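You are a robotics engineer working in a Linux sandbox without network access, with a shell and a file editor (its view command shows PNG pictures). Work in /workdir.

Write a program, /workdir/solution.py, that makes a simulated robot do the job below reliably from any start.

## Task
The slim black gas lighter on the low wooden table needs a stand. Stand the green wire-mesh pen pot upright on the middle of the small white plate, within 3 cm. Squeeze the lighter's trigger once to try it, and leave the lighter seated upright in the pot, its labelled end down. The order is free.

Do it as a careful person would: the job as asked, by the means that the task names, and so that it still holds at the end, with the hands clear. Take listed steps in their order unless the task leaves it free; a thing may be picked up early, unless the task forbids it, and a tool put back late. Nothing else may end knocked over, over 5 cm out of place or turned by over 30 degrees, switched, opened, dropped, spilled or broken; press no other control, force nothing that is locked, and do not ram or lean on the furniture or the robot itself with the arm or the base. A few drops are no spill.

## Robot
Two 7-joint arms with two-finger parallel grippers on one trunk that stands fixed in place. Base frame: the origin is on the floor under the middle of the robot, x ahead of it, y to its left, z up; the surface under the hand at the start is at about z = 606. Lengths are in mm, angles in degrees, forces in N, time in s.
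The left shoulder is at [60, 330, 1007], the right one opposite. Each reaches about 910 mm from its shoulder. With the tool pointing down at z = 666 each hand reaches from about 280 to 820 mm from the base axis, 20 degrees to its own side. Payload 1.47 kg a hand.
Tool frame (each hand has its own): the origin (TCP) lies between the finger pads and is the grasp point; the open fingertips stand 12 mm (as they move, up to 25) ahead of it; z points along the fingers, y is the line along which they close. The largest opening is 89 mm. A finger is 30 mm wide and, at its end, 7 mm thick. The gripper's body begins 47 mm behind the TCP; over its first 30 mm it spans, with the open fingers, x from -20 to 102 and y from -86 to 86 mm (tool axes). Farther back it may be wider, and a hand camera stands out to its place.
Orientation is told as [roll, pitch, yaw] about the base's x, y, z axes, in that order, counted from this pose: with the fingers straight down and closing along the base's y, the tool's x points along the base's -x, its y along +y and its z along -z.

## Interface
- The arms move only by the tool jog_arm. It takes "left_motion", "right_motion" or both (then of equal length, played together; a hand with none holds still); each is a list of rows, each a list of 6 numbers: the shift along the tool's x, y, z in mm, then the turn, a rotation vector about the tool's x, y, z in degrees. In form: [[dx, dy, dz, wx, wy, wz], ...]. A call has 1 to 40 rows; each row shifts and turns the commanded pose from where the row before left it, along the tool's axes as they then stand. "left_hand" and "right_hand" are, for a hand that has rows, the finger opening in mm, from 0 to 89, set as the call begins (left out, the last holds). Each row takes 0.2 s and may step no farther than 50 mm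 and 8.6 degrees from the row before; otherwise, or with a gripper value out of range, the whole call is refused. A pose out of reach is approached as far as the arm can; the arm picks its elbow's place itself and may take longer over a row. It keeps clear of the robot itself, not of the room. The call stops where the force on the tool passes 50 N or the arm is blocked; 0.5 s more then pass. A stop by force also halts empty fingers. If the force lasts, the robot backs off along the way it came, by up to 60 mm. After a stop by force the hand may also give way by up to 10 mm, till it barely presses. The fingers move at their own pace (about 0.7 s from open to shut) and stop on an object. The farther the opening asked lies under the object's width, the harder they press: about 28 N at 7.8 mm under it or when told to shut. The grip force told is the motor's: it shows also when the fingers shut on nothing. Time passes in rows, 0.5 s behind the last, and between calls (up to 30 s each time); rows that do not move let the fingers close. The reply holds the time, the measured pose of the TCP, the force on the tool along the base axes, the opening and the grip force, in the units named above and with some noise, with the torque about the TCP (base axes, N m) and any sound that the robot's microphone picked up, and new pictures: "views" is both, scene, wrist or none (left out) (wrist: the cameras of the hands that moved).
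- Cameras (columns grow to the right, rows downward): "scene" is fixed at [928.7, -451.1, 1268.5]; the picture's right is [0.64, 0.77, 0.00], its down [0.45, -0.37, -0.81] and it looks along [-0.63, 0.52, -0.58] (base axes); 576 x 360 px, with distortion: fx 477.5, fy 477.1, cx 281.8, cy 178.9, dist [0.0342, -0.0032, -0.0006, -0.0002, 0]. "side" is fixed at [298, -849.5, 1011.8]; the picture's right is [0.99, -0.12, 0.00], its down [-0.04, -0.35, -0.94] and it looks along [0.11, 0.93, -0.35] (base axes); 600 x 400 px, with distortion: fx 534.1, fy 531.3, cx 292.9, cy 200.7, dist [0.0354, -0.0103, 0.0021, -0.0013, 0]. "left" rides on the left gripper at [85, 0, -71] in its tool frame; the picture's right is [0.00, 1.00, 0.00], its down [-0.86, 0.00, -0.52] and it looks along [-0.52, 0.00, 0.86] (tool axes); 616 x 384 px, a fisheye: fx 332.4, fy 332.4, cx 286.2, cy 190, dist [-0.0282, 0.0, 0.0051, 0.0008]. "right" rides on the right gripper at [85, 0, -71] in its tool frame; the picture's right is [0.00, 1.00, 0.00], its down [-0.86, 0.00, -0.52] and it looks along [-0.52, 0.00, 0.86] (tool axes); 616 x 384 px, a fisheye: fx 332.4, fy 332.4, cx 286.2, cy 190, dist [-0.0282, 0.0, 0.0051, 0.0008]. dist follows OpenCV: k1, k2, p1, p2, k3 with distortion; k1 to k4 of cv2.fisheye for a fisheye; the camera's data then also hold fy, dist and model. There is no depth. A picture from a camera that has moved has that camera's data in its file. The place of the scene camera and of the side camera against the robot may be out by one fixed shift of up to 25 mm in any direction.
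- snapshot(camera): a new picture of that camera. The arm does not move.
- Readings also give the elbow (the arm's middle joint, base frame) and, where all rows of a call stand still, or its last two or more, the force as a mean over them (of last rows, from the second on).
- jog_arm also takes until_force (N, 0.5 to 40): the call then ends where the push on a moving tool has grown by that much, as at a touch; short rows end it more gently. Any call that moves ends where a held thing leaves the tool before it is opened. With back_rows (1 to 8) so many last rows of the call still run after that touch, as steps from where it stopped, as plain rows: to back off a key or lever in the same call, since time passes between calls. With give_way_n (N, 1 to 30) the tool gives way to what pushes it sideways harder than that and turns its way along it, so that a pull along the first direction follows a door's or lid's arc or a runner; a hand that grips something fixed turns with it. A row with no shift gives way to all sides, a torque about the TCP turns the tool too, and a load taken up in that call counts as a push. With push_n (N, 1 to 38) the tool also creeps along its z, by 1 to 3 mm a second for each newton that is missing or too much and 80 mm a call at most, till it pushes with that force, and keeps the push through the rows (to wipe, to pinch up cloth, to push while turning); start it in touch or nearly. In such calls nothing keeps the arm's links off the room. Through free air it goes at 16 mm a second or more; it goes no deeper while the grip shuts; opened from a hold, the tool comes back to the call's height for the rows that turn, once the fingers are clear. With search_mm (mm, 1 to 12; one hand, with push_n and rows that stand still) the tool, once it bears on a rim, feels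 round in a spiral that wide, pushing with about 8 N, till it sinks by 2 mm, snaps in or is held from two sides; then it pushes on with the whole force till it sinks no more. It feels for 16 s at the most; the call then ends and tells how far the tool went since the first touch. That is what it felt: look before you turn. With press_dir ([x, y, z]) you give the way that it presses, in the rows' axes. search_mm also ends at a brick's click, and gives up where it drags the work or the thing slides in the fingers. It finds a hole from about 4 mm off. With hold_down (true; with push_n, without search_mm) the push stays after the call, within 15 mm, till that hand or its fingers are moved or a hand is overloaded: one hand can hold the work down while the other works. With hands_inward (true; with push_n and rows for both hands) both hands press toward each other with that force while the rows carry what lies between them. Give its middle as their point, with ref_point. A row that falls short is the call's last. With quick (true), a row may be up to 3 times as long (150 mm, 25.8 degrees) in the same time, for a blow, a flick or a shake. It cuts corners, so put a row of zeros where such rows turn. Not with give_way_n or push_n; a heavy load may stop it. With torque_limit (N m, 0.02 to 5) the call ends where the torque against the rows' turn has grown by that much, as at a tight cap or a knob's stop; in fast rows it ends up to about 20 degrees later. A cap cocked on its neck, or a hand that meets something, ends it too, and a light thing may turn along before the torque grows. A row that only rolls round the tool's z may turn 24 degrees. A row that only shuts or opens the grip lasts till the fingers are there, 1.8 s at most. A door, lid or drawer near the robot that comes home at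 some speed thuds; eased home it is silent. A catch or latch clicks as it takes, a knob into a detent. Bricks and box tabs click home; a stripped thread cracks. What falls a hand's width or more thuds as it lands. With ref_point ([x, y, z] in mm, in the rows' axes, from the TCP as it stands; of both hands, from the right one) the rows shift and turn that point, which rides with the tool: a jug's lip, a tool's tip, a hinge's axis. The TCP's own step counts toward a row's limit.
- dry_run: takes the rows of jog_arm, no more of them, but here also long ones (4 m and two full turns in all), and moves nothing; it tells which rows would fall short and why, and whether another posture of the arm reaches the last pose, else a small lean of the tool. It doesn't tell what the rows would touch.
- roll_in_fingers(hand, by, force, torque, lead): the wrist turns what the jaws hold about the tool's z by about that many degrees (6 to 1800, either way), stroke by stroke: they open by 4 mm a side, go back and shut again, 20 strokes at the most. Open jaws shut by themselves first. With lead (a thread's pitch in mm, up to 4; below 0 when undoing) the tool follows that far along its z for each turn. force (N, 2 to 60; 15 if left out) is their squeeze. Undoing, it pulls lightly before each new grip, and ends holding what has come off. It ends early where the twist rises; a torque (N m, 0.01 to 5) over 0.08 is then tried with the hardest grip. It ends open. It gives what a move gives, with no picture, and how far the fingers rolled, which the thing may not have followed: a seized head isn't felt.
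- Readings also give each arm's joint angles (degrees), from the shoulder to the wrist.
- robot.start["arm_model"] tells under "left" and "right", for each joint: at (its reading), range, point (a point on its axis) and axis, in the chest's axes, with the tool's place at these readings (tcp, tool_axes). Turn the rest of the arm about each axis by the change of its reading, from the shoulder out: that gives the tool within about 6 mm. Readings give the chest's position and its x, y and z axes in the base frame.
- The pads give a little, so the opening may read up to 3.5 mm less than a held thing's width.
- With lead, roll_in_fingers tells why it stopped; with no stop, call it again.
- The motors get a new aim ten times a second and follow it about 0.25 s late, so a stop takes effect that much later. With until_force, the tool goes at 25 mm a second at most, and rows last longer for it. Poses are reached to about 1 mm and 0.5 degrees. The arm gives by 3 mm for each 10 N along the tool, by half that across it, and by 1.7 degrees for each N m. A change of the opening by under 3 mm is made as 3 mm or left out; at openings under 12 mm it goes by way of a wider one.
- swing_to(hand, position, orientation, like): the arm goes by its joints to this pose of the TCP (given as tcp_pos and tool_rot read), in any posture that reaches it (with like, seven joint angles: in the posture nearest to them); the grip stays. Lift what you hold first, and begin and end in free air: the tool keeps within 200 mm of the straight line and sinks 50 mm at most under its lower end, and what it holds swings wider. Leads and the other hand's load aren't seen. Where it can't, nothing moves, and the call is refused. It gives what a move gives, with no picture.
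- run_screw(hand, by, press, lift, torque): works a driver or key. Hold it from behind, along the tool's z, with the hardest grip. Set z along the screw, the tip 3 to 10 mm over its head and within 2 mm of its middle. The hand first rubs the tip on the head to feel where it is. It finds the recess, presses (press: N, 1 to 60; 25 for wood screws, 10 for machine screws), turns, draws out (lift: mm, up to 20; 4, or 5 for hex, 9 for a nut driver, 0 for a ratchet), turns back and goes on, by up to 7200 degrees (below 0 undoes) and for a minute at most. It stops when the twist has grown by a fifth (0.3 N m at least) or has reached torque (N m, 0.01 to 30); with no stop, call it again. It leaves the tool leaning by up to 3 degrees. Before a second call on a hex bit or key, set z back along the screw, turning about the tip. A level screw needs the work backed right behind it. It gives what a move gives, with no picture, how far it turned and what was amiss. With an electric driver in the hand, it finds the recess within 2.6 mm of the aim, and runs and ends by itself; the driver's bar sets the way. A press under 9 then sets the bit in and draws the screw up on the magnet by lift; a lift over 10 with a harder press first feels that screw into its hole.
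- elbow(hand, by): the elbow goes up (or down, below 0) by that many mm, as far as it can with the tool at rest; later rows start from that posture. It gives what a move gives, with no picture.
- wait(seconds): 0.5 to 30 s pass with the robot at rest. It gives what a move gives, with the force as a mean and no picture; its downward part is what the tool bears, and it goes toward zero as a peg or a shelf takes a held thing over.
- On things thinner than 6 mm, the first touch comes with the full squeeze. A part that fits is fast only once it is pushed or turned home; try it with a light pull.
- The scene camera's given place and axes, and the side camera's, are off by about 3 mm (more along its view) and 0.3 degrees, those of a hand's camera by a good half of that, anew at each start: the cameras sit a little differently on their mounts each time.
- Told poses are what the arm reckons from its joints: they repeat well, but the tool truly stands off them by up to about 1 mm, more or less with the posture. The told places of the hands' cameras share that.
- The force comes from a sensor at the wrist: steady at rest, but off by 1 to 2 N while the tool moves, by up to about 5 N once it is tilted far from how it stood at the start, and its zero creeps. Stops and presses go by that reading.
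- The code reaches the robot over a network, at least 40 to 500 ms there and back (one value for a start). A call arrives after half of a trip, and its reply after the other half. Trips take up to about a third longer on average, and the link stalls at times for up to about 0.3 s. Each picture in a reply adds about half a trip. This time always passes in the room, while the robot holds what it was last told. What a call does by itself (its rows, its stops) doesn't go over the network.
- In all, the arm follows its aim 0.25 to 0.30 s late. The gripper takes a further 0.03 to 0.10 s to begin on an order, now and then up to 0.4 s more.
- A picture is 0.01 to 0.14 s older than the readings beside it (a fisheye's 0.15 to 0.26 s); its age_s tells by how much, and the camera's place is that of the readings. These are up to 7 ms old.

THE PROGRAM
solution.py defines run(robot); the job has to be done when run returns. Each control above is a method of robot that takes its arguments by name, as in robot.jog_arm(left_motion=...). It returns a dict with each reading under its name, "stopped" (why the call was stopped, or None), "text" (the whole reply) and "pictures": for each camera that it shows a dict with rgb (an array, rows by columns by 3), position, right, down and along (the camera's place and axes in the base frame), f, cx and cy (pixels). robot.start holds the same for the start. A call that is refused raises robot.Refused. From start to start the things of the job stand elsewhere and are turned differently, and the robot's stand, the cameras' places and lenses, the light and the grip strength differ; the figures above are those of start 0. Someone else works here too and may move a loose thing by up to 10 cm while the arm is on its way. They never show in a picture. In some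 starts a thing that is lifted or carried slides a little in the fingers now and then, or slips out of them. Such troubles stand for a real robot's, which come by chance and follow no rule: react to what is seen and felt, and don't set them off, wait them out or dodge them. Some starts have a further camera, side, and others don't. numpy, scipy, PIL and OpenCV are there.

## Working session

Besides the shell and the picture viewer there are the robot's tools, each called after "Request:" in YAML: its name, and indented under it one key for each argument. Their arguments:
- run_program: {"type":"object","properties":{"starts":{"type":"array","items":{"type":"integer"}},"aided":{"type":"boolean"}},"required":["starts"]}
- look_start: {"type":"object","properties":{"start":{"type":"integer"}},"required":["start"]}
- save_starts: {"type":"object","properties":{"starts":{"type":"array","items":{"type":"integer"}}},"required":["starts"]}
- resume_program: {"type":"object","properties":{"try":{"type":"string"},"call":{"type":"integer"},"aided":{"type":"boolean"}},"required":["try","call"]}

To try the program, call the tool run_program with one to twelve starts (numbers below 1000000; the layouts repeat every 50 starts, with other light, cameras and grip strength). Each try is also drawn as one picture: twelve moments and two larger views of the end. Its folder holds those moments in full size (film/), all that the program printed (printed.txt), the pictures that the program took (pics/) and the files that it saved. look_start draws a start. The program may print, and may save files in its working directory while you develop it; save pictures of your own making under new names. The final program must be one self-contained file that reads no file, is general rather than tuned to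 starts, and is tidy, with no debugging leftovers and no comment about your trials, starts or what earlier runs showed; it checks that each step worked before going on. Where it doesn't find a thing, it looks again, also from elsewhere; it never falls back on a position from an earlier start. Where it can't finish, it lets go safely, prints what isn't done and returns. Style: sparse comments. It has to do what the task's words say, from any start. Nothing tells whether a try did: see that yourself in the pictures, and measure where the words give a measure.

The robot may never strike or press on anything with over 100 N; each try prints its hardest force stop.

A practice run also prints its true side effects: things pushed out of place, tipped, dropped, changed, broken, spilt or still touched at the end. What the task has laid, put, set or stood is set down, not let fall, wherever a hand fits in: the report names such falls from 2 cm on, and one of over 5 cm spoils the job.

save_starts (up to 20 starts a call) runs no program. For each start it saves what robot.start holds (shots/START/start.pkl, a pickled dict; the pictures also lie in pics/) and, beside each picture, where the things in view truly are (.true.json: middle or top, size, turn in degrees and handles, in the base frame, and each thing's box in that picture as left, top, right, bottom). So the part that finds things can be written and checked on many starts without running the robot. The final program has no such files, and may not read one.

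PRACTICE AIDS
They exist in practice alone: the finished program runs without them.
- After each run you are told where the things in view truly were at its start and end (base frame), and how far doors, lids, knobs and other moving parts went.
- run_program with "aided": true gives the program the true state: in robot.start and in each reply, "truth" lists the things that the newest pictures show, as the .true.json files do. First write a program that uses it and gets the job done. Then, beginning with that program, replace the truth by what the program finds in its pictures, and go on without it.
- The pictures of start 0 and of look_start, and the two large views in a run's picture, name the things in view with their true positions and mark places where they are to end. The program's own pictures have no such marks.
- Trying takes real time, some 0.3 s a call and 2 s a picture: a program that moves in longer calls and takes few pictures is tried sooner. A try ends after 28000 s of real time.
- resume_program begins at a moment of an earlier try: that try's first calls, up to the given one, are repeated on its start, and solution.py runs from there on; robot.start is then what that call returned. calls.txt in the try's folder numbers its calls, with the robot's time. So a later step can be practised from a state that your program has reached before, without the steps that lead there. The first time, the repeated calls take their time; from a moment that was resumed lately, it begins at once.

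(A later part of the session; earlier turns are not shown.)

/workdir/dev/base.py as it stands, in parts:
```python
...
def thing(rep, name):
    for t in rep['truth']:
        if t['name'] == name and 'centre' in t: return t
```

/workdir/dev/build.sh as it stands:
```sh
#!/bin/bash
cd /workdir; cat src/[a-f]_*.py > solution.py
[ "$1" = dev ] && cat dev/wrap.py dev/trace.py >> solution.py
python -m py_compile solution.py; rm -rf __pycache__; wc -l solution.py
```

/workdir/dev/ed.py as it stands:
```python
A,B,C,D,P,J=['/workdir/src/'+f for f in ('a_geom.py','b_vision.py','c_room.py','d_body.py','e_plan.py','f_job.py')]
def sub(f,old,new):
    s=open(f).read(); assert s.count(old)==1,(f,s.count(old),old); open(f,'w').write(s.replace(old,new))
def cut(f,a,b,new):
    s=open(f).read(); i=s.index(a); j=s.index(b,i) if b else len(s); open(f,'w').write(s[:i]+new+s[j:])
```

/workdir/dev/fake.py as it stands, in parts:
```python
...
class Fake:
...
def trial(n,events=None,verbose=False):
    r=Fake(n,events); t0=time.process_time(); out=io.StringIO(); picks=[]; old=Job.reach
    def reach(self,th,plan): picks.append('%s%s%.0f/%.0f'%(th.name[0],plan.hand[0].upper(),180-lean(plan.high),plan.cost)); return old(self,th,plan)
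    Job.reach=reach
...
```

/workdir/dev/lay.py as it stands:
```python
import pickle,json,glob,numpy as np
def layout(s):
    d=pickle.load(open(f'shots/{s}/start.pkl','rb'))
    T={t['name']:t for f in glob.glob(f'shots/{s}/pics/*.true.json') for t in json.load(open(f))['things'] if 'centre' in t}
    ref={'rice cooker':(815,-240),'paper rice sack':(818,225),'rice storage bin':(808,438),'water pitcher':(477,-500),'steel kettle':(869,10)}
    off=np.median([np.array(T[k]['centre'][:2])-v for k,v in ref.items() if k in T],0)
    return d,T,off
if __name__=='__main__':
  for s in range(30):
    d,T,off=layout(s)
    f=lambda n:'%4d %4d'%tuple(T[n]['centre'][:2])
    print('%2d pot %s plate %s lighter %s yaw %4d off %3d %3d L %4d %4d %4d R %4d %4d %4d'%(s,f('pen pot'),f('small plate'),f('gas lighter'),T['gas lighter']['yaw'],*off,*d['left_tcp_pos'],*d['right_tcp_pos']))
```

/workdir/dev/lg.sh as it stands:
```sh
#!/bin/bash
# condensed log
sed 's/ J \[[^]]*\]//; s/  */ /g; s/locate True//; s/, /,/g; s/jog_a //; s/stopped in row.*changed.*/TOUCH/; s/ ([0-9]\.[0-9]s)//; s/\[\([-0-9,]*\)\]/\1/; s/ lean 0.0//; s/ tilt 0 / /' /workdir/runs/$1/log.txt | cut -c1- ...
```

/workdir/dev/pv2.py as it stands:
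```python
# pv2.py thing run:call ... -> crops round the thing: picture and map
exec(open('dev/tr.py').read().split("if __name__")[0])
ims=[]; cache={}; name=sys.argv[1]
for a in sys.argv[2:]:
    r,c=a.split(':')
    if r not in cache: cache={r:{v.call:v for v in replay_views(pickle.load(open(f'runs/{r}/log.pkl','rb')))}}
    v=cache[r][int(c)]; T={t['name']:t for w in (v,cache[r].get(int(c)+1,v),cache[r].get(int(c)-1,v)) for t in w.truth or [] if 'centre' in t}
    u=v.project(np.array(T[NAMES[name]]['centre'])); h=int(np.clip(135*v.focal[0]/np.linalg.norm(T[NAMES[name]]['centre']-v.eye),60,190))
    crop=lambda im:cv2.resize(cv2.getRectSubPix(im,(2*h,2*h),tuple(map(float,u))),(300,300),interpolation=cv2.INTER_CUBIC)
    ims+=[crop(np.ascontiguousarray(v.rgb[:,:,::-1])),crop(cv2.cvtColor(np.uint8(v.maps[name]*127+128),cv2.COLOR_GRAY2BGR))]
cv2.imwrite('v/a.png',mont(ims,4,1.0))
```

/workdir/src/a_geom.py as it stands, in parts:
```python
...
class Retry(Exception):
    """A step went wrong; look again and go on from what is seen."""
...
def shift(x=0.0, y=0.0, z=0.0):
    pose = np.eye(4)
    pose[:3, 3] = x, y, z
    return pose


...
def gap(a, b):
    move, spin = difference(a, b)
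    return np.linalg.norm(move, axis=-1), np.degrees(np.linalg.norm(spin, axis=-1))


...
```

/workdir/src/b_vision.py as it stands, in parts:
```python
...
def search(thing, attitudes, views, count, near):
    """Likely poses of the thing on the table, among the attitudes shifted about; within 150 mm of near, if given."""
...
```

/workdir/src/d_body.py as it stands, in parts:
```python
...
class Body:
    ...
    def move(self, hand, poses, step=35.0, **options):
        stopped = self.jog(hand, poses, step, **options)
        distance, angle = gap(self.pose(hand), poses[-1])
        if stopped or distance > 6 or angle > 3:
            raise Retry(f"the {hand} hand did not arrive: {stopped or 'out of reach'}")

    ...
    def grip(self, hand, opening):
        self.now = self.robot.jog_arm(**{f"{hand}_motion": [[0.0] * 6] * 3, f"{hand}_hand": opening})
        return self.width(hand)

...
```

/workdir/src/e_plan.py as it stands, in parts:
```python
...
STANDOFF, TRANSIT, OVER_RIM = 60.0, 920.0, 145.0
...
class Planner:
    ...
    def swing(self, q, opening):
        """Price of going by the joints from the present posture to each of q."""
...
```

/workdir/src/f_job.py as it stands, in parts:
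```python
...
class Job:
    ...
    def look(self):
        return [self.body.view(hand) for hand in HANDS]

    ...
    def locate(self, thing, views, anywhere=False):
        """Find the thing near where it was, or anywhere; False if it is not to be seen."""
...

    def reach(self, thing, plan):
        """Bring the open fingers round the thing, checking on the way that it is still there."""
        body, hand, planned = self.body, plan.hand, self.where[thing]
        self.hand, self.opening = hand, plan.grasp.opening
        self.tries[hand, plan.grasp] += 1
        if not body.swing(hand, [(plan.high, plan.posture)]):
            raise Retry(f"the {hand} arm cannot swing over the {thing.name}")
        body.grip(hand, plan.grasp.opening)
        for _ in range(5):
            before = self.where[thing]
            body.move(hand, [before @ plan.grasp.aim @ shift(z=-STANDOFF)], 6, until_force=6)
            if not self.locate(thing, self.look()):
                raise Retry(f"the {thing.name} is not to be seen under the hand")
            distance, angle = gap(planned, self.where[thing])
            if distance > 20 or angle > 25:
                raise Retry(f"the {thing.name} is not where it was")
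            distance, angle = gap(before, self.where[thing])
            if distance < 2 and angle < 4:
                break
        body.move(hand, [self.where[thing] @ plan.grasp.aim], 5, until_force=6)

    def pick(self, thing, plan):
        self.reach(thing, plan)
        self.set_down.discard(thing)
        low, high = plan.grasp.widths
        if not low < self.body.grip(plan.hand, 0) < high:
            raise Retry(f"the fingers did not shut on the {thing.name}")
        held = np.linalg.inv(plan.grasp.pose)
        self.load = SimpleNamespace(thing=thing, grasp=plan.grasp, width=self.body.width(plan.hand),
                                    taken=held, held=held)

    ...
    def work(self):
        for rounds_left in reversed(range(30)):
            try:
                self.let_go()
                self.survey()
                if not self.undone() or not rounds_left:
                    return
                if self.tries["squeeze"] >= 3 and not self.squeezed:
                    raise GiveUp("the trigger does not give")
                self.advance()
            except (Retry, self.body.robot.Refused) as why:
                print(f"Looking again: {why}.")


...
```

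```bash
cd /workdir && python - <<'E'
exec(open('dev/ed.py').read())
cut(J,"    def reach(self","    def pick(",'''    def reach(self, thing, plan):
        """Bring the open fingers round the thing, checking on the way that it is still there."""
        body, hand = self.body, plan.hand
        planned = aim = self.where[thing] @ plan.grasp.aim
        self.hand, self.opening = hand, plan.grasp.opening
        self.tries[hand, plan.grasp] += 1
        if not body.swing(hand, [(plan.high, plan.posture)]):
            raise Retry(f"the {hand} arm cannot swing over the {thing.name}")
        body.grip(hand, plan.grasp.opening)
        for _ in range(5):
            body.move(hand, [aim @ shift(z=-STANDOFF)], 6, until_force=6)
            if not self.locate(thing, self.look()):
                raise Retry(f"the {thing.name} is not to be seen under the hand")
            before, aim = aim, self.where[thing] @ plan.grasp.aim
            distance, angle = gap(planned, aim)
            if distance > 20 or angle > 25:
                raise Retry(f"the {thing.name} is not where it was")
            distance, angle = gap(before, aim)
            if distance < 2 and angle < 4:
                break
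        body.move(hand, [aim], 5, until_force=6)

''')
E
dev/build.sh dev; (timeout 570 python dev/fake.py $(seq 50 64) > v/o1.txt 2>&1 & timeout 570 python dev/fake.py $(seq 65 79)  > v/o2.txt 2>&1; wait); cat v/o1.txt v/o2.txt | sed 's/Looking again: //g; s/clicks/c/; s/ [a-z]* -\?[0-9]*@0\/b[0-9]*//g' | cut -c1-200
```

```text
1309 solution.py
50 pR15/4 lL30/9 lR52/3 | err 0 1 c 1 t129 cpu16 jm9  OK 
51 pR15/8 lL15/4 lL52/3 | err 0 0 c 1 t113 cpu15 jm18  OK 
52 pR0/1 lL30/4 lL52/3 | err 0 1 c 1 t118 cpu18 jm6  OK 
53 pL0/1 lL60/26 lL62/3 | err 0 1 c 1 t127 cpu18 jm9  bin 15@59/b1 OK 
54 pR0/3 lL0/1 lL52/3 | err 0 0 c 1 t115 cpu18 jm13  OK 
55 pR15/3 lL30/10 lL62/3 | err 0 1 c 1 t125 cpu17 jm11  OK 
56 pR0/3 lL0/3 lL52/3 | err 0 1 c 1 t120 cpu16 jm10  OK 
57 pL0/1 lL30/6 lL62/3 | err 0 0 c 1 t128 cpu16 jm9  OK 
58 pR0/4 lL15/2 lL52/3 | err 0 0 c 1 t117 cpu16 jm15  OK 
59 pL0/1 lL0/2 lL52/3 | err 0 0 c 1 t118 cpu16 jm13  OK 
60 pR15/4 lL30/16 lL62/3 | err 0 0 c 1 t130 cpu15 jm10  bin 16@76/b0 OK 
61 pR0/1 lL15/2 lL52/3 | err 0 0 c 1 t119 cpu17 jm11  OK 
62 pR0/1 lL15/18 lR52/3 | err 0 0 c 1 t113 cpu16 jm17  OK 
63 pL0/1 lL0/3 lL52/3 | err 0 0 c 1 t121 cpu17 jm11  OK 
64 pR0/1 lL45/14 lL52/3 | err 0 1 c 1 t121 cpu17 jm9  bin 8@59/b4 OK 
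65 pL0/4 lL15/4 lL52/3 | err 0 0 c 1 t117 cpu17 jm9  arm 11@None OK 
66 pR0/1 lL15/2 lL52/3 | err 0 0 c 1 t122 cpu18 jm12  OK 
67 pR0/1 lL0/1 lL52/3 | err 0 0 c 1 t114 cpu17 jm4  OK 
68 pL0/1 lL60/19 lR62/3 | err 0 0 c 1 t127 cpu17 jm10  OK 
69 pR0/3 lL15/5 lL52/3 | err 0 1 c 1 t128 cpu16 jm13  OK 
70 pL0/1 lL15/3 lL62/3 | err 0 0 c 1 t122 cpu18 jm13  OK 
71 pR15/4 lR0/2 lR52/3 | err 0 0 c 1 t128 cpu20 jm9  OK 
72 pR15/4 lL15/2 lL52/3 | err 0 0 c 1 t132 cpu16 jm13  OK 
73 pR0/1 lL15/4 lL52/3 | err 0 1 c 1 t124 cpu17 jm7  OK 
74 pR0/22 lL30/5 lL52/4 | err 0 1 c 1 t129 cpu16 jm8  pitcher 12@39/b48 OK 
75 pR15/6 lL0/3 lL62/3 | err 0 1 c 1 t127 cpu16 jm7  OK 
76 pL0/1 lL0/2 lL52/3 | err 0 0 c 1 t120 cpu17 jm13  OK 
77 pR0/1 lL45/22 lL0/1 lL52/3 | err 0 0 c 1 t162 cpu22 jm5  bin 2@58/b1 OK 
78 pR0/3 lL30/16 lL44/16 | err 0 1 c 1 t115 cpu17 jm-0 lJ5@110 OK 
79 pR15/5 lL15/2 lL62/3 | err 0 1 c 1 t130 cpu16 jm9  OK 
```

Request:
run_program:
  starts: [77,78,103,112,74,110]
  aided: true

```text
start 77: the program ran to its end; ended at 154 s after 81 calls; force stops 0; side effects: none; picture: runs/017_start77/film.png
truly, at the start (base frame, mm): pen pot middle [472.0, -162.0, 655.0], turned 31.0 degrees; small plate middle [581.0, 81.0, 616.0], turned 44.0 degrees; gas lighter middle [680.0, 282.0, 714.0], turned 0.0 degrees; gas lighter trigger middle [680.0, 257.0, 731.0], slid to -0.0 (shut 0.0, open 2.0); pen pot top [472.0, -162.0, 610.0], turned 31.0 degrees; rice cooker stop key middle [704.0, -179.0, 768.0], slid to -0.0 (shut 0.0, open 2.0); rice cooker menu key middle [663.0, -240.0, 756.0], slid to -0.0 (shut 0.0, open 2.0); rice cooker cook key middle [704.0, -301.0, 768.0], slid to -0.0 (shut 0.0, open 2.0); rice cooker lid release button middle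 [784.0, -240.0, 790.0], slid to -0.0 (shut 0.0, open 2.0); rice cooker lid middle [863.0, -240.0, 766.0], turned to 1.1 degrees (shut 0.0, open 85.0); rice cooker middle [815.0, -240.0, 693.0], turned -90.0 degrees; kettle lid middle [850.0, 15.0, 797.0], turned 0.0 degrees; large measuring beaker middle [672.0, 440.0, 1108.0], turned 0.0 degrees; brown rice bag middle [715.0, 438.0, 719.0], turned 0.0 degrees; paper rice sack middle [818.0, 225.0, 815.0], turned -12.0 degrees; rice bin lid middle [808.0, 438.0, 999.0], turned 0.0 degrees
truly, at the end (base frame, mm): pen pot middle [581.0, 80.0, 664.0], turned 31.0 degrees; small plate middle [581.0, 80.0, 616.0], turned 44.0 degrees; gas lighter middle [583.0, 81.0, 726.0], turned -60.0 degrees; gas lighter trigger middle [560.0, 68.0, 744.0], slid to -0.0 (shut 0.0, open 2.0); pen pot top [581.0, 80.0, 619.0], turned 31.0 degrees; water pitcher lid middle [450.0, -500.0, 832.0], turned to -0.0 degrees (shut 0.0, open 100.0); large measuring beaker middle [672.0, 440.0, 1108.0], turned 0.0 degrees; water pitcher middle [477.0, -500.0, 719.0], turned 0.0 degrees; rice cooker menu key middle [663.0, -240.0, 756.0], slid to -0.0 (shut 0.0, open 2.0); brown rice bag middle [715.0, 438.0, 719.0], turned 0.0 degrees; rice bin lid middle [808.0, 438.0, 999.0], turned 0.0 degrees; rice cooker cook key middle [704.0, -301.0, 768.0], slid to -0.0 (shut 0.0, open 2.0)
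truly, parts that move: gas lighter trigger slides from 0 (shut) to 2 (open) mm: -0 at the start, -0 to 1.8 on the way, -0 at the end; rice cooker stop key slides from 0 (shut) to 2 (open) mm: -0 at the start, -0 to -0 on the way, -0 at the end; rice cooker menu key slides from 0 (shut) to 2 (open) mm: -0 at the start, -0 to -0 on the way, -0 at the end; rice cooker cook key slides from 0 (shut) to 2 (open) mm: -0 at the start, -0 to -0 on the way, -0 at the end; rice cooker lid release button slides from 0 (shut) to 2 (open) mm: -0 at the start, -0 to -0 on the way, -0 at the end; rice cooker lid turns from 0 (shut) to 85 (open) degrees: 1.1 at the start, 1.1 to 1.1 on the way, 1.1 at the end; water pitcher lid turns from 0 (shut) to 100 (open) degrees: -0 at the start, -0 to -0 on the way, -0 at the end
The job is done.
cpu 18 s, 82 calls

start 78: the program ran to its end; ended at 146 s after 78 calls; force stops 0; side effects: none; picture: runs/017_start78/film.png
truly, at the start (base frame, mm): pen pot middle [323.0, -164.0, 655.0], turned 161.0 degrees; small plate middle [275.0, -4.0, 616.0], turned -66.0 degrees; gas lighter middle [619.0, 258.0, 714.0], turned -141.0 degrees; gas lighter trigger middle [602.0, 278.0, 731.0], slid to -0.0 (shut 0.0, open 2.0); pen pot top [323.0, -164.0, 610.0], turned 161.0 degrees; rice cooker stop key middle [654.0, -129.0, 768.0], slid to -0.0 (shut 0.0, open 2.0); rice cooker menu key middle [613.0, -190.0, 756.0], slid to -0.0 (shut 0.0, open 2.0); rice cooker cook key middle [654.0, -251.0, 768.0], slid to -0.0 (shut 0.0, open 2.0); rice cooker lid release button middle [734.0, -190.0, 790.0], slid to -0.0 (shut 0.0, open 2.0); large measuring beaker middle [622.0, 490.0, 1108.0], turned 0.0 degrees; brown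 rice bag middle [665.0, 488.0, 719.0], turned 0.0 degrees; rice bin lid middle [758.0, 488.0, 999.0], turned 0.0 degrees; paper rice sack middle [768.0, 275.0, 815.0], turned -12.0 degrees; rice cooker middle [765.0, -190.0, 693.0], turned -90.0 degrees; rice cooker lid middle [813.0, -190.0, 766.0], turned to 1.1 degrees (shut 0.0, open 85.0); rice storage bin middle [758.0, 488.0, 798.0], turned 0.0 degrees
truly, at the end (base frame, mm): pen pot middle [275.0, -5.0, 664.0], turned 167.0 degrees; small plate middle [275.0, -5.0, 616.0], turned -66.0 degrees; gas lighter middle [274.0, -16.0, 726.0], turned 148.0 degrees; gas lighter trigger middle [288.0, 6.0, 744.0], slid to -0.0 (shut 0.0, open 2.0); pen pot top [276.0, -6.0, 619.0], turned 167.0 degrees; water pitcher lid middle [400.0, -450.0, 832.0], turned to -0.0 degrees (shut 0.0, open 100.0); large measuring beaker middle [622.0, 490.0, 1108.0], turned 0.0 degrees; rice cooker menu key middle [613.0, -190.0, 756.0], slid to -0.0 (shut 0.0, open 2.0); water pitcher middle [427.0, -450.0, 719.0], turned 0.0 degrees; rice cooker cook key middle [654.0, -251.0, 768.0], slid to -0.0 (shut 0.0, open 2.0); rice cooker stop key middle [654.0, -129.0, 768.0], slid to -0.0 (shut 0.0, open 2.0); rice cooker lid release button middle [734.0, -190.0, 790.0], slid to -0.0 (shut 0.0, open 2.0); rice bin lid middle [758.0, 488.0, 999.0], turned 0.0 degrees; brown rice bag middle [665.0, 488.0, 719.0], turned 0.0 degrees; rice storage bin middle [758.0, 488.0, 798.0], turned 0.0 degrees; paper rice sack middle [768.0, 275.0, 815.0], turned -12.0 degrees
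truly, parts that move: gas lighter trigger slides from 0 (shut) to 2 (open) mm: -0 at the start, -0 to 1.8 on the way, -0 at the end; rice cooker stop key slides from 0 (shut) to 2 (open) mm: -0 at the start, -0 to -0 on the way, -0 at the end; rice cooker menu key slides from 0 (shut) to 2 (open) mm: -0 at the start, -0 to -0 on the way, -0 at the end; rice cooker cook key slides from 0 (shut) to 2 (open) mm: -0 at the start, -0 to -0 on the way, -0 at the end; rice cooker lid release button slides from 0 (shut) to 2 (open) mm: -0 at the start, -0 to -0 on the way, -0 at the end; rice cooker lid turns from 0 (shut) to 85 (open) degrees: 1.1 at the start, 1.1 to 1.1 on the way, 1.1 at the end; water pitcher lid turns from 0 (shut) to 100 (open) degrees: -0 at the start, -0 to -0 on the way, -0 at the end
The job is done.
cpu 17 s, 79 calls

start 103: the program ran to its end; ended at 259 s after 128 calls; force stops 0; side effects: none; picture: runs/017_start103/film.png
truly, at the start (base frame, mm): pen pot middle [509.0, -170.0, 655.0], turned 12.0 degrees; small plate middle [346.0, -210.0, 616.0], turned 139.0 degrees; gas lighter middle [664.0, 277.0, 714.0], turned -1.0 degrees; gas lighter trigger middle [663.0, 252.0, 731.0], slid to -0.0 (shut 0.0, open 2.0); pen pot top [509.0, -170.0, 610.0], turned 12.0 degrees; water pitcher lid middle [450.0, -500.0, 832.0], turned to -0.0 degrees (shut 0.0, open 100.0); water pitcher middle [477.0, -500.0, 719.0], turned 0.0 degrees; brown rice bag middle [715.0, 438.0, 719.0], turned 0.0 degrees; paper rice sack middle [818.0, 225.0, 815.0], turned -12.0 degrees; microwave cord middle [591.0, -750.0, 782.0]; rice storage bin middle [808.0, 438.0, 798.0], turned 0.0 degrees; large measuring beaker middle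 [672.0, 440.0, 1108.0], turned 0.0 degrees; rice bin lid middle [808.0, 438.0, 999.0], turned 0.0 degrees; kettle lid middle [850.0, 15.0, 797.0], turned 0.0 degrees; soy sauce bottle middle [578.0, -816.0, 642.0], turned -50.0 degrees; microwave plug middle [710.0, -737.0, 740.0], turned -180.0 degrees
truly, at the end (base frame, mm): pen pot middle [346.0, -210.0, 664.0], turned -106.0 degrees; small plate middle [346.0, -210.0, 616.0], turned 138.0 degrees; gas lighter middle [343.0, -209.0, 726.0], turned 90.0 degrees; gas lighter trigger middle [369.0, -209.0, 744.0], slid to -0.0 (shut 0.0, open 2.0); pen pot top [346.0, -212.0, 619.0], turned -106.0 degrees; water pitcher lid middle [450.0, -500.0, 832.0], turned to -0.0 degrees (shut 0.0, open 100.0); sticky note middle [277.0, 532.0, 1213.0], turned 0.0 degrees; water pitcher middle [477.0, -500.0, 719.0], turned 0.0 degrees; large measuring beaker middle [672.0, 440.0, 1108.0], turned 0.0 degrees; rice cooker menu key middle [663.0, -240.0, 756.0], slid to -0.0 (shut 0.0, open 2.0); clipboard middle [220.0, 533.0, 1338.0], turned 0.0 degrees; rice cooker cook key middle [704.0, -301.0, 768.0], slid to -0.0 (shut 0.0, open 2.0)
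truly, parts that move: gas lighter trigger slides from 0 (shut) to 2 (open) mm: -0 at the start, -0 to 1.8 on the way, -0 at the end; water pitcher lid turns from 0 (shut) to 100 (open) degrees: -0 at the start, -0 to -0 on the way, -0 at the end; rice cooker menu key slides from 0 (shut) to 2 (open) mm: -0 at the start, -0 to -0 on the way, -0 at the end; rice cooker stop key slides from 0 (shut) to 2 (open) mm: -0 at the start, -0 to -0 on the way, -0 at the end; rice cooker cook key slides from 0 (shut) to 2 (open) mm: -0 at the start, -0 to -0 on the way, -0 at the end; rice cooker lid release button slides from 0 (shut) to 2 (open) mm: -0 at the start, -0 to -0 on the way, -0 at the end; rice cooker lid turns from 0 (shut) to 85 (open) degrees: 1.1 at the start, 1.1 to 1.1 on the way, 1.1 at the end
Looking again: the pot is not where it was.
Looking again: the lighter has slid in the fingers.
The job is done.
cpu 27 s, 129 calls

start 112: the program ran to its end; ended at 170 s after 82 calls; force stops 0; side effects: none; picture: runs/017_start112/film.png
truly, at the start (base frame, mm): pen pot middle [473.0, -232.0, 655.0], turned 128.0 degrees; small plate middle [449.0, 31.0, 616.0], turned -156.0 degrees; gas lighter middle [684.0, -33.0, 714.0], turned 150.0 degrees; gas lighter trigger middle [697.0, -11.0, 731.0], slid to -0.0 (shut 0.0, open 2.0); pen pot top [473.0, -232.0, 610.0], turned 128.0 degrees; rice cooker menu key middle [663.0, -240.0, 756.0], slid to -0.0 (shut 0.0, open 2.0); rice cooker cook key middle [704.0, -301.0, 768.0], slid to -0.0 (shut 0.0, open 2.0); water pitcher lid middle [450.0, -500.0, 832.0], turned to -0.0 degrees (shut 0.0, open 100.0); rice cooker stop key middle [704.0, -179.0, 768.0], slid to -0.0 (shut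 0.0, open 2.0); rice cooker lid release button middle [784.0, -240.0, 790.0], slid to -0.0 (shut 0.0, open 2.0); water pitcher middle [477.0, -500.0, 719.0], turned 0.0 degrees; rice cooker middle [815.0, -240.0, 693.0], turned -90.0 degrees; rice cooker lid middle [863.0, -240.0, 766.0], turned to 1.1 degrees (shut 0.0, open 85.0); paper rice sack middle [818.0, 225.0, 815.0], turned -12.0 degrees; large measuring beaker middle [672.0, 440.0, 1108.0], turned 0.0 degrees; kettle lid middle [850.0, 15.0, 797.0], turned 0.0 degrees
truly, at the end (base frame, mm): pen pot middle [449.0, 31.0, 664.0], turned 127.0 degrees; small plate middle [449.0, 31.0, 616.0], turned -156.0 degrees; gas lighter middle [449.0, 33.0, 726.0], turned 149.0 degrees; gas lighter trigger middle [462.0, 56.0, 743.0], slid to -0.0 (shut 0.0, open 2.0); pen pot top [449.0, 31.0, 619.0], turned 127.0 degrees; water pitcher lid middle [450.0, -500.0, 832.0], turned to -0.0 degrees (shut 0.0, open 100.0); large measuring beaker middle [672.0, 440.0, 1108.0], turned 0.0 degrees; water pitcher middle [477.0, -500.0, 719.0], turned 0.0 degrees; rice cooker menu key middle [663.0, -240.0, 756.0], slid to -0.0 (shut 0.0, open 2.0); brown rice bag middle [715.0, 438.0, 719.0], turned 0.0 degrees; rice bin lid middle [808.0, 438.0, 999.0], turned 0.0 degrees; rice cooker cook key middle [704.0, -301.0, 768.0], slid to -0.0 (shut 0.0, open 2.0)
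truly, parts that move: gas lighter trigger slides from 0 (shut) to 2 (open) mm: -0 at the start, -0 to 1.8 on the way, -0 at the end; rice cooker menu key slides from 0 (shut) to 2 (open) mm: -0 at the start, -0 to -0 on the way, -0 at the end; rice cooker cook key slides from 0 (shut) to 2 (open) mm: -0 at the start, -0 to -0 on the way, -0 at the end; water pitcher lid turns from 0 (shut) to 100 (open) degrees: -0 at the start, -0 to -0 on the way, -0 at the end; rice cooker stop key slides from 0 (shut) to 2 (open) mm: -0 at the start, -0 to -0 on the way, -0 at the end; rice cooker lid release button slides from 0 (shut) to 2 (open) mm: -0 at the start, -0 to -0 on the way, -0 at the end; rice cooker lid turns from 0 (shut) to 85 (open) degrees: 1.1 at the start, 1.1 to 1.1 on the way, 1.1 at the end
The job is done.
cpu 18 s, 83 calls

start 74: the program ran to its end; ended at 171 s after 92 calls; force stops 0; side effects: none; picture: runs/017_start74/film.png
truly, at the start (base frame, mm): pen pot middle [494.0, -393.0, 655.0], turned 1.0 degrees; small plate middle [519.0, 150.0, 616.0], turned 113.0 degrees; gas lighter middle [644.0, 156.0, 714.0], turned -64.0 degrees; gas lighter trigger middle [621.0, 145.0, 731.0], slid to -0.0 (shut 0.0, open 2.0); pen pot top [494.0, -393.0, 610.0], turned 1.0 degrees; paper rice sack middle [818.0, 225.0, 815.0], turned -12.0 degrees; kettle lid middle [850.0, 15.0, 797.0], turned 0.0 degrees; steel kettle middle [869.0, 10.0, 723.0], turned 165.0 degrees; water pitcher lid middle [450.0, -500.0, 832.0], turned to -0.0 degrees (shut 0.0, open 100.0); brown rice bag middle [715.0, 438.0, 719.0], turned 0.0 degrees; rice cooker stop key middle [704.0, -179.0, 768.0], slid to -0.0 (shut 0.0, open 2.0); rice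 cooker menu key middle [663.0, -240.0, 756.0], slid to -0.0 (shut 0.0, open 2.0); rice storage bin middle [808.0, 438.0, 798.0], turned 0.0 degrees; rice bin lid middle [808.0, 438.0, 999.0], turned 0.0 degrees; large measuring beaker middle [672.0, 440.0, 1108.0], turned 0.0 degrees; water pitcher middle [477.0, -500.0, 719.0], turned 0.0 degrees
truly, at the end (base frame, mm): pen pot middle [519.0, 150.0, 664.0], turned 59.0 degrees; small plate middle [519.0, 150.0, 616.0], turned 113.0 degrees; gas lighter middle [523.0, 153.0, 726.0], turned -60.0 degrees; gas lighter trigger middle [501.0, 140.0, 743.0], slid to -0.0 (shut 0.0, open 2.0); pen pot top [519.0, 150.0, 619.0], turned 59.0 degrees; water pitcher lid middle [450.0, -500.0, 832.0], turned to -0.0 degrees (shut 0.0, open 100.0); large measuring beaker middle [672.0, 440.0, 1108.0], turned 0.0 degrees; water pitcher middle [477.0, -500.0, 719.0], turned 0.0 degrees; rice cooker menu key middle [663.0, -240.0, 756.0], slid to -0.0 (shut 0.0, open 2.0); brown rice bag middle [715.0, 438.0, 719.0], turned 0.0 degrees; rice bin lid middle [808.0, 438.0, 999.0], turned 0.0 degrees; rice cooker cook key middle [704.0, -301.0, 768.0], slid to -0.0 (shut 0.0, open 2.0)
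truly, parts that move: gas lighter trigger slides from 0 (shut) to 2 (open) mm: -0 at the start, -0 to 1.8 on the way, -0 at the end; water pitcher lid turns from 0 (shut) to 100 (open) degrees: -0 at the start, -0 to -0 on the way, -0 at the end; rice cooker stop key slides from 0 (shut) to 2 (open) mm: -0 at the start, -0 to -0 on the way, -0 at the end; rice cooker menu key slides from 0 (shut) to 2 (open) mm: -0 at the start, -0 to -0 on the way, -0 at the end; rice cooker cook key slides from 0 (shut) to 2 (open) mm: -0 at the start, -0 to -0 on the way, -0 at the end; rice cooker lid release button slides from 0 (shut) to 2 (open) mm: -0 at the start, -0 to -0 on the way, -0 at the end; rice cooker lid turns from 0 (shut) to 85 (open) degrees: 1.1 at the start, 1.1 to 1.1 on the way, 1.1 at the end
The job is done.
cpu 17 s, 93 calls

start 110: the program ran to its end; ended at 162 s after 82 calls; force stops 0; side effects: none; picture: runs/017_start110/film.png
truly, at the start (base frame, mm): pen pot middle [355.0, -376.0, 655.0], turned 176.0 degrees; small plate middle [489.0, 86.0, 616.0], turned 166.0 degrees; gas lighter middle [561.0, 325.0, 714.0], turned -115.0 degrees; gas lighter trigger middle [538.0, 336.0, 731.0], slid to -0.0 (shut 0.0, open 2.0); pen pot top [355.0, -376.0, 610.0], turned 176.0 degrees; rice cooker menu key middle [663.0, -290.0, 756.0], slid to -0.0 (shut 0.0, open 2.0); rice cooker cook key middle [704.0, -351.0, 768.0], slid to -0.0 (shut 0.0, open 2.0); rice cooker stop key middle [704.0, -229.0, 768.0], slid to -0.0 (shut 0.0, open 2.0); rice cooker lid release button middle [784.0, -290.0, 790.0], slid to -0.0 (shut 0.0, open 2.0); water pitcher lid middle [450.0, -550.0, 832.0], turned to -0.0 degrees (shut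 0.0, open 100.0); rice cooker middle [815.0, -290.0, 693.0], turned -90.0 degrees; large measuring beaker middle [672.0, 390.0, 1108.0], turned 0.0 degrees; rice cooker lid middle [863.0, -290.0, 766.0], turned to 1.1 degrees (shut 0.0, open 85.0); water pitcher middle [477.0, -550.0, 719.0], turned 0.0 degrees; rice bin lid middle [808.0, 388.0, 999.0], turned 0.0 degrees; brown rice bag middle [715.0, 388.0, 719.0], turned 0.0 degrees
truly, at the end (base frame, mm): pen pot middle [489.0, 86.0, 663.0], turned 164.0 degrees; small plate middle [489.0, 86.0, 616.0], turned 166.0 degrees; gas lighter middle [491.0, 78.0, 726.0], turned -148.0 degrees; gas lighter trigger middle [478.0, 100.0, 744.0], slid to -0.0 (shut 0.0, open 2.0); pen pot top [487.0, 87.0, 619.0], turned 164.0 degrees; water pitcher lid middle [450.0, -550.0, 832.0], turned to -0.0 degrees (shut 0.0, open 100.0); large measuring beaker middle [672.0, 390.0, 1108.0], turned 0.0 degrees; water pitcher middle [477.0, -550.0, 719.0], turned 0.0 degrees; rice cooker menu key middle [663.0, -290.0, 756.0], slid to -0.0 (shut 0.0, open 2.0); brown rice bag middle [715.0, 388.0, 719.0], turned 0.0 degrees; rice bin lid middle [808.0, 388.0, 999.0], turned 0.0 degrees; rice cooker cook key middle [704.0, -351.0, 768.0], slid to -0.0 (shut 0.0, open 2.0); rice cooker stop key middle [704.0, -229.0, 768.0], slid to -0.0 (shut 0.0, open 2.0)
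truly, parts that move: gas lighter trigger slides from 0 (shut) to 2 (open) mm: -0 at the start, -0 to 1.8 on the way, -0 at the end; rice cooker menu key slides from 0 (shut) to 2 (open) mm: -0 at the start, -0 to -0 on the way, -0 at the end; rice cooker cook key slides from 0 (shut) to 2 (open) mm: -0 at the start, -0 to -0 on the way, -0 at the end; rice cooker stop key slides from 0 (shut) to 2 (open) mm: -0 at the start, -0 to -0 on the way, -0 at the end; rice cooker lid release button slides from 0 (shut) to 2 (open) mm: -0 at the start, -0 to -0 on the way, -0 at the end; water pitcher lid turns from 0 (shut) to 100 (open) degrees: -0 at the start, -0 to -0 on the way, -0 at the end; rice cooker lid turns from 0 (shut) to 85 (open) degrees: 1.1 at the start, 1.1 to 1.1 on the way, 1.1 at the end
The job is done.
cpu 19 s, 83 calls
```

```bash
cd /workdir && cat > dev/scan.py <<'E'
import sys,re,ast,glob,numpy as np
for f in [g for a in sys.argv[1:] for g in sorted(glob.glob(f'runs/{a}/log.txt'))]:
    out=[]
    for l in open(f):
        l=l.rstrip(); s=re.sub(r' J \[[^]]*\]','',l); s=re.sub(' +',' ',s).replace(', ',',')
        m=re.search(r'err (\[[^]]*\])',l); q=re.search(r' q([0-9.]+)',l); e=np.abs(ast.literal_eval(m.group(1))).max() if m else 0
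        touch='stopped' in l and not re.search(r' w ([0-9]|2[0-3])\.\d ',l)
        if e>4.5 or (q and float(q.group(1))<.42) or touch or 'leant' in l or 'reach' in l or 'REFUSED' in l or 'NONE' in l or 'False' in l or 'heard' in l and not re.search(r' w 4[4-6]\.',l) or (l and not l.startswith(' ') and not l.startswith(('cpu','The job'))): out.append(s[:150])
    print(f[5:-8],*out,sep='\n')
E
python dev/scan.py '017_*'; dev/lg.sh 017_start78 140 | tail -42 | grep -v 'swing\| plate at'
```

```text
017_start103
Looking again: the pot is not where it was.
 locate False plate at [348,-212,616] lean 0.0 | err [2.1,-2.1,-0.0] tilt 0 best q0.27 n7 (0.1s)
Looking again: the lighter has slid in the fingers.
 see_load True lighter at [347,-213,861] lean 0.2 | err [2.0,2.4,6.1] tilt 1 dyaw -1 best q0.52 n11 slid [5.6 0.3] (0.3s)
 locate True plate at [343,-209,616] lean 0.0 | err [-2.6,1.1,0.1] tilt 0 best q0.26 n1 (0.0s)
 see_load True lighter at [343,-209,856] lean 0.2 | err [1.7,1.8,5.4] tilt 1 dyaw -1 best q0.51 n11 slid [5.1 0.3] (0.3s)
 locate False plate at [343,-209,616] lean 0.0 | err [-2.6,1.1,0.1] tilt 0 best q0.32 n7 (0.1s)
017_start110
017_start112
 see_load True lighter at [564,-2,724] lean 0.5 | err [1.8,-0.8,-10.4] tilt 0 dyaw 0 best q0.54 n11 slid [10.2 0.6] (0.3s)
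 see_load True lighter at [445,26,851] lean 0.4 | err [-1.7,-4.1,-6.5] tilt 1 dyaw 0 best q0.62 n11 slid [7.2 0.5] (0.4s)
017_start74
 locate True plate at [520,155,616] lean 0.0 | err [1.4,5.0,0.0] tilt 0 q0.86 h72 n1 (0.0s)
 locate True plate at [520,155,616] lean 0.0 | err [1.4,5.0,0.0] tilt 0 q0.86 h73 n1 (0.0s)
 locate True lighter at [526,144,725] lean 2.9 | err [2.8,-9.2,-1.3] tilt 0 dyaw -15 q0.68 h102 n8 (0.3s)
 locate True lighter at [524,146,726] lean 1.8 | err [0.6,-7.3,-0.4] tilt 0 dyaw 6 q0.70 h110 n8 (0.3s)
 locate True lighter at [525,146,724] lean 2.4 | err [2.5,-7.2,-1.6] tilt 0 dyaw -11 q0.63 h95 n8 (0.3s)
 locate True lighter at [524,145,726] lean 1.8 | err [1.4,-8.4,-0.4] tilt 0 dyaw 4 q0.66 h106 n8 (0.3s)
 locate True lighter at [525,146,724] lean 2.4 | err [2.3,-6.9,-1.5] tilt 0 dyaw -11 q0.63 h96 n8 (0.3s)
017_start77
017_start78
 see_load True lighter at [368,70,736] lean 0.5 | err [-0.2,4.6,2.9] tilt 0 dyaw -1 best q0.76 n11 slid [5. 0.8] (0.3s)
 see_load True lighter at [273,-4,856] lean 0.6 | err [-0.6,5.2,-1.7] tilt 0 dyaw -2 best q0.57 n11 slid [4.2 2. ] (0.4s)
 see_load True lighter at [274,-10,855] lean 0.2 | err [-0.5,5.4,-3.1] tilt 1 dyaw -1 best q0.55 n11 slid [4.8 1.3] (0.4s)
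 #43 t84 l 616,259,803 w 52.1 F [0.2,-0.1,0.2]
 #44 t85 l 616,259,803 w 21.7 F [0.4,0.1,0.3]
 #45 t91 l 368,65,822 w 21.7 F [0.0,-0.2,-1.4]
 see_load True lighter at 368,70,736 lean 0.5 | err [-0.2,4.6,2.9] dyaw -1 best q0.76 n11 slid [5. 0.8]
  pot at 273,-3,663 lean 0.8 | err [-3.0,1.6,-1.3] tilt 1 q0.59 h137 n1
 #48 t95 l 274,-9,947 w 21.7 F [0.3,0.0,-1.6]
 see_load True lighter at 273,-4,856 lean 0.6 | err [-0.6,5.2,-1.7] dyaw -2 best q0.57 n11 slid [4.2 2. ]
  pot at 273,-5,663 lean 3.1 | err [-3.0,-0.3,-0.8] tilt 1 q0.62 h121 n1
 #51 t97 l 274,-13,947 w 21.7 F [0.3,-0.1,-1.3]
 see_load True lighter at 274,-10,855 lean 0.2 | err [-0.5,5.4,-3.1] tilt 1 dyaw -1 best q0.55 n11 slid [4.8 1.3]
  pot at 273,-6,663 lean 3.2 | err [-2.7,-0.6,-0.6] tilt 1 q0.61 h116 n1
 #54 t99 l 274,-14,949 w 21.7 F [0.3,-0.1,-1.6]
 #55 t105 l 274,-14,832 w 21.7 F [0.3,0.0,-1.3]
 #56 t108 l 275,-14,816 w 21.7 F [0.1,0.0,-0.2] TOUCH
 #57 t110 l 274,-14,816 w 21.7 F [0.2,-0.2,0.0] TOUCH
 #58 t111 l 274,-14,816 w 52.1 F [0.0,0.3,-0.3]
 #59 t114 l 282,0,873 w 52.1 F [0.2,-0.1,-0.3]
 #60 t115 l 282,0,920 w 52.1 F [0.2,-0.3,-0.8]
 #61 t116 l 282,0,920 w 88.7 F [0.1,-0.2,-0.5]
  pot at 273,-6,662 lean 1.2 | err [-1.8,-0.7,-1.6] tilt 1 q0.51 h127 n1
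  lighter at 272,-14,724 lean 0.5 | err [-1.8,1.6,-1.7] tilt 1 dyaw -2 q0.72 h135 n8
 #66 t124 r 320,-35,920 w 74.9 F [-2.2,-1.1,0.4]
 #67 t130 r 320,-33,786 w 74.9 F [-2.2,-0.9,0.5]
  lighter at 272,-12,725 lean 0.8 | err [-1.8,3.7,-1.1] tilt 1 dyaw -5 q0.67 h134 n8
 #70 t135 r 280,-7,750 w 74.9 F [-2.0,-0.9,0.4]
 #71 t136 r 280,-7,750 w 46.4 F [-2.2,-0.9,1.2] heard: click
 #72 t138 r 280,-7,750 w 75.2 F [-2.0,-0.7,0.2]
 #73 t140 r 319,-35,786 w 75.2 F [-2.4,-0.9,0.0]
 #74 t142 r 318,-34,920 w 75.2 F [-2.3,-0.8,0.2]
 #75 t143 r 319,-34,920 w 88.7 F [-2.3,-0.9,0.2]
  pot at 274,-7,663 lean 0.9 | err [-1.5,-1.6,-1.0] tilt 1 q0.49 h124 n1
  lighter at 272,-15,725 lean 0.4 | err [-1.8,0.8,-1.2] tilt 1 dyaw -2 q0.70 h132 n8
The job is done.
cpu 17 s,79 calls
```

```bash
cd /workdir && cat dev/inhand.py; dev/lg.sh 017_start74 140 | tail -42 | grep -v 'swing' | sed -n '12,42p'
```

```text
exec(open('dev/tr.py').read().split("if __name__")[0]); exec(open('src/e_plan.py').read()); exec(open('src/f_job.py').read())
np.set_printoptions(precision=0,suppress=True,linewidth=160)
def cases(run):
    L=pickle.load(open(f'{run}/log.pkl','rb')); vs={v.call:v for v in replay_views(L)}; job=None; T={}
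    for i,(n,k,r) in enumerate(L):
        if isinstance(r,str): continue
        if n=='snapshot':
            T.update({t['name']:t for t in r.get('truth') or [] if 'centre' in t})
            if job and k['camera']=='right' and i-1 in vs: yield i,job,[vs[i-1],vs[i]],T[NAMES[job.load.thing.name]]
            continue
        w=k.get('left_hand',k.get('right_hand'))
        if w: job=None
        if w==0 and T:
            h='left' if 'left_hand' in k else 'right'; job=Job.__new__(Job); job.body=Body.__new__(Body); job.body.now=r; job.hand=h; job.where={}
            th=POT if r[h+'_width']<14 else LIGHTER; t=T[NAMES[th.name]]
            if t['tilt']>4: job=None; continue
            loc=np.linalg.inv(truepose(th,t))@job.body.pose(h)
            if th is POT: loc=turn(UP,90-np.degrees(np.arctan2(loc[1,3],loc[0,3])))@loc
            g=min(RIM_GRASPS if th is POT else NOZZLE_GRASPS,key=lambda g:sum(gap(loc,g.aim))); held=np.linalg.inv(g.pose)
            job.load=SimpleNamespace(thing=th,grasp=g,taken=held,held=held)
        if job: job.body.now=r
E=[]
for run in sys.argv[1:]:
    for i,job,V,t in cases(run):
        th=job.load.thing; job.see_load(V); P=job.where[th]; e=apply(P,np.array([[0,2*(th is LIGHTER),th.height/2]]))[0]-t['centre']
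        dy=(yaw(P)-t['yaw']+180)%360-180 if th is LIGHTER else 0; E.append([th is POT,np.hypot(*e[:2]),abs(e[2]),abs(lean(P)-t['tilt']),abs(dy)])
        if E[-1][1]>5.5 or E[-1][2]>4 or E[-1][3]>1.6 or abs(dy)>5: print(run[5:],i,th.name,e,'lean %.1f/%d dyaw %.0f'%(lean(P),t['tilt'],dy),'slid',np.array(gap(job.load.held@job.load.grasp.pose,np.eye(4))))
E=np.array(E); np.set_printoptions(precision=2); print(len(E),'pot',E[E[:,0]==1,1:].mean(0),'lighter',E[E[:,0]==0,1:].mean(0))
 #61 t117 l 495,138,869 w 52.0 F [-0.2,-0.2,0.3]
 #62 t118 l 495,139,920 w 52.0 F [-0.1,0.1,0.3]
 #63 t120 l 495,139,920 w 88.8 F [-0.4,-0.2,0.1]
  plate at 517,151,616 | err [-2.3,0.7,0.2] q0.81 h152 n1
  pot at 517,149,664 lean 0.5 | err [-2.2,-0.5,0.1] q0.59 h134 n1
  lighter at 520,153,727 lean 1.0 | err [-2.9,-0.5,1.0] dyaw -2 q0.74 h94 n8
 #68 t131 r 536,104,920 w 74.8 F [0.1,-0.1,0.0]
 #69 t137 r 537,104,790 w 74.8 F [-0.1,-0.1,0.1]
  lighter at 526,144,725 lean 2.9 | err [2.8,-9.2,-1.3] dyaw -15 q0.68 h102 n8
 #72 t141 r 530,95,789 w 74.8 F [0.1,0.3,0.0]
  lighter at 524,146,726 lean 1.8 | err [0.6,-7.3,-0.4] dyaw 6 q0.70 h110 n8
 #75 t146 r 545,100,789 w 74.8 F [0.1,-0.1,0.0]
  lighter at 525,146,724 lean 2.4 | err [2.5,-7.2,-1.6] dyaw -11 q0.63 h95 n8
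 #78 t150 r 533,97,788 w 74.8 F [0.0,0.1,-0.1]
  lighter at 524,145,726 lean 1.8 | err [1.4,-8.4,-0.4] dyaw 4 q0.66 h106 n8
 #81 t154 r 545,100,789 w 74.8 F [0.0,0.0,0.1]
  lighter at 525,146,724 lean 2.4 | err [2.3,-6.9,-1.5] dyaw -11 q0.63 h96 n8
 #84 t159 r 518,140,750 w 74.8 F [0.0,0.1,0.0]
 #85 t161 r 518,140,750 w 46.8 F [0.5,0.3,0.6] heard: click
 #86 t162 r 518,140,750 w 74.8 F [0.0,0.1,0.0]
 #87 t164 r 533,97,789 w 74.8 F [0.0,0.0,0.0]
 #88 t166 r 532,97,920 w 74.8 F [-0.1,0.1,-0.2]
 #89 t168 r 532,98,920 w 88.8 F [-0.2,0.0,-0.2]
  plate at 516,151,616 | err [-2.6,0.9,0.2] q0.82 h153 n1
  pot at 517,150,664 lean 0.6 | err [-2.3,-0.3,0.1] q0.57 h130 n1
  lighter at 521,153,727 lean 1.2 | err [-2.5,-0.1,1.1] dyaw -3 q0.79 h99 n8
The job is done.
cpu 17 s,93 calls
```

```bash
cd /workdir && python dev/pv2.py lighter 017_start74:70 017_start74:71 017_start74:73 017_start74:74 017_start74:64 017_start74:65 017_start78:49 017_start112:$(grep snapshot runs/017_start112/calls.txt | awk 'NR==19{print $1}')
for s in "4, 4, 12" "2, 2, 12" "1.2, 1.2, 8"; do (sed "s/^E=\[\]/IN_HAND=($s,.8,.8,4); E=[]/" dev/inhand.py > v/ih.py; echo "== $s"; OMP_NUM_THREADS=1 python v/ih.py runs/009* runs/010* runs/011* runs/017* | tail -14 ); done
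```

```text
== 4, 4, 12
011_start28 63 lighter [ -0.   3. -18.] lean 1.5/0 dyaw 1 slid [19.  3.]
011_start28 67 lighter [ 0.  4. -2.] lean 3.7/4 dyaw 6 slid [4. 7.]
011_start28 70 lighter [  1.   4. -16.] lean 4.0/4 dyaw 5 slid [16.  5.]
011_start28 89 lighter [-2.  4. -6.] lean 0.4/1 dyaw 0 slid [6. 0.]
011_start28 92 lighter [-3.  3. -6.] lean 0.2/1 dyaw 1 slid [6. 1.]
011_start28 95 lighter [-2.  3. -7.] lean 0.1/1 dyaw 0 slid [7. 0.]
017_start103 98 lighter [2. 2. 6.] lean 0.2/1 dyaw -1 slid [6. 0.]
017_start103 101 lighter [2. 2. 5.] lean 0.2/1 dyaw -1 slid [5. 0.]
017_start110 28 pot [-3. -2. -1.] lean 0.6/4 dyaw 0 slid [8. 1.]
017_start110 31 pot [-3. -2. -1.] lean 0.4/4 dyaw 0 slid [8. 1.]
017_start110 51 lighter [-0.  2. -0.] lean 0.8/1 dyaw 5 slid [1. 5.]
017_start112 51 lighter [  2.  -1. -10.] lean 0.5/0 dyaw 0 slid [10.  1.]
017_start112 54 lighter [-2. -4. -7.] lean 0.4/1 dyaw 0 slid [7. 0.]
96 pot [1.87 1.48 0.66 0.  ] lighter [3.34 2.92 0.63 0.87]
== 2, 2, 12
011_start27 123 lighter [-1. -2. -6.] lean 0.2/0 dyaw -0 slid [6. 0.]
011_start28 63 lighter [ -0.   3. -18.] lean 1.5/0 dyaw 1 slid [19.  3.]
011_start28 67 lighter [ 0.  3. -4.] lean 3.7/4 dyaw 7 slid [6. 7.]
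011_start28 70 lighter [  0.   2. -14.] lean 3.9/4 dyaw 7 slid [14.  7.]
011_start28 89 lighter [-1.  3. -7.] lean 0.3/1 dyaw 0 slid [7. 0.]
011_start28 92 lighter [-2.  3. -5.] lean 0.3/1 dyaw 1 slid [5. 1.]
011_start28 95 lighter [-2.  2. -6.] lean 0.3/1 dyaw 0 slid [7. 0.]
017_start103 98 lighter [1. 2. 6.] lean 0.1/1 dyaw -1 slid [5. 0.]
017_start103 101 lighter [1. 2. 5.] lean 0.2/1 dyaw -1 slid [5. 0.]
017_start110 28 pot [-1. -2. -1.] lean 1.0/4 dyaw 0 slid [6. 1.]
017_start110 31 pot [-1. -2. -1.] lean 1.1/4 dyaw 0 slid [6. 1.]
017_start110 51 lighter [-0.  1. -0.] lean 0.8/1 dyaw 5 slid [1. 5.]
017_start112 51 lighter [  1.  -1. -10.] lean 0.6/0 dyaw 0 slid [10.  1.]
96 pot [1.81 1.59 0.64 0.  ] lighter [2.78 2.72 0.6  0.9 ]
== 1.2, 1.2, 8
011_start18 154 lighter [-2.  9. -4.] lean 0.8/1 dyaw 1 slid [4. 1.]
011_start2 66 lighter [-5. -3.  3.] lean 0.5/1 dyaw 1 slid [0. 1.]
011_start27 120 lighter [-1. -1. -5.] lean 0.3/0 dyaw -0 slid [6. 0.]
011_start27 123 lighter [-1. -1. -5.] lean 0.3/0 dyaw -0 slid [5. 0.]
011_start28 63 lighter [ -0.   3. -18.] lean 1.5/0 dyaw 1 slid [19.  3.]
011_start28 67 lighter [ 0.  2. -9.] lean 3.9/4 dyaw 7 slid [10.  7.]
011_start28 70 lighter [  0.   1. -12.] lean 4.0/4 dyaw 7 slid [13.  7.]
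011_start28 95 lighter [-2.  1. -4.] lean 0.4/1 dyaw 1 slid [5. 1.]
017_start103 98 lighter [1. 2. 4.] lean 0.1/1 dyaw -1 slid [3. 0.]
017_start110 28 pot [ 1. -2. -1.] lean 1.6/4 dyaw 0 slid [4. 2.]
017_start110 31 pot [ 1. -2. -1.] lean 1.7/4 dyaw 0 slid [3. 2.]
017_start110 51 lighter [-0.  1. -0.] lean 0.9/1 dyaw 5 slid [1. 5.]
017_start112 51 lighter [  1.  -1. -10.] lean 0.6/0 dyaw 0 slid [10.  1.]
96 pot [2.06 1.62 0.6  0.  ] lighter [2.6  2.54 0.63 0.88]Traceback (most recent call last):
  File "/workdir/dev/pv2.py", line 7, in <module>
    v=cache[r][int(c)]; T={t['name']:t for w in (v,cache[r].get(int(c)+1,v),cache[r].get(int(c)-1,v)) for t in w.truth or [] if 'centre' in t}
      ~~~~~~~~^^^^^^^^
KeyError: 64
```

View /workdir/v/a.png

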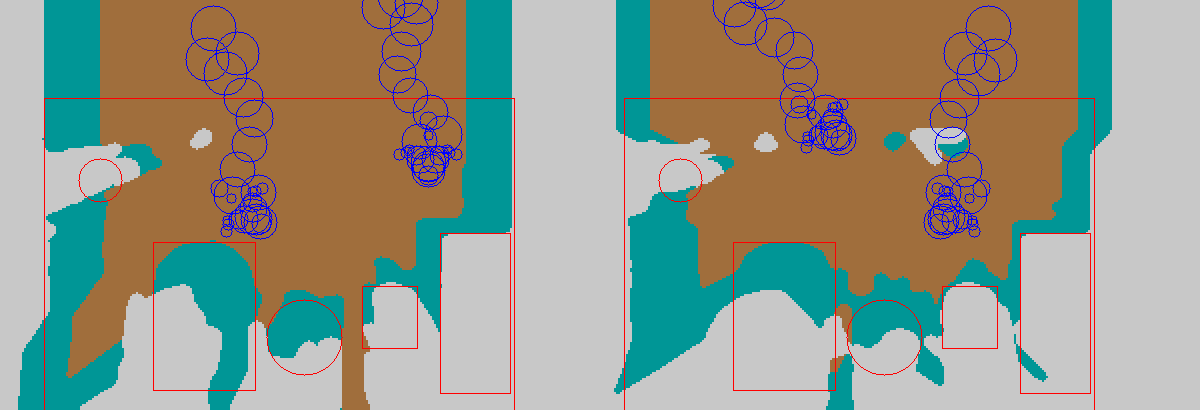

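```bash
cd /workdir && sed -i 's/^IN_HAND = .*/IN_HAND = (2, 2, 10, 0.8, 0.8, 4)/' src/b_vision.py && python dev/pv2.py lighter 017_start74:70 017_start74:71 017_start74:73 017_start74:74 017_start74:66 017_start74:67 017_start112:50 017_start112:51
```

```text
Traceback (most recent call last):
  File "/workdir/dev/pv2.py", line 7, in <module>
    v=cache[r][int(c)]; T={t['name']:t for w in (v,cache[r].get(int(c)+1,v),cache[r].get(int(c)-1,v)) for t in w.truth or [] if 'centre' in t}
      ~~~~~~~~^^^^^^^^
KeyError: 67
```

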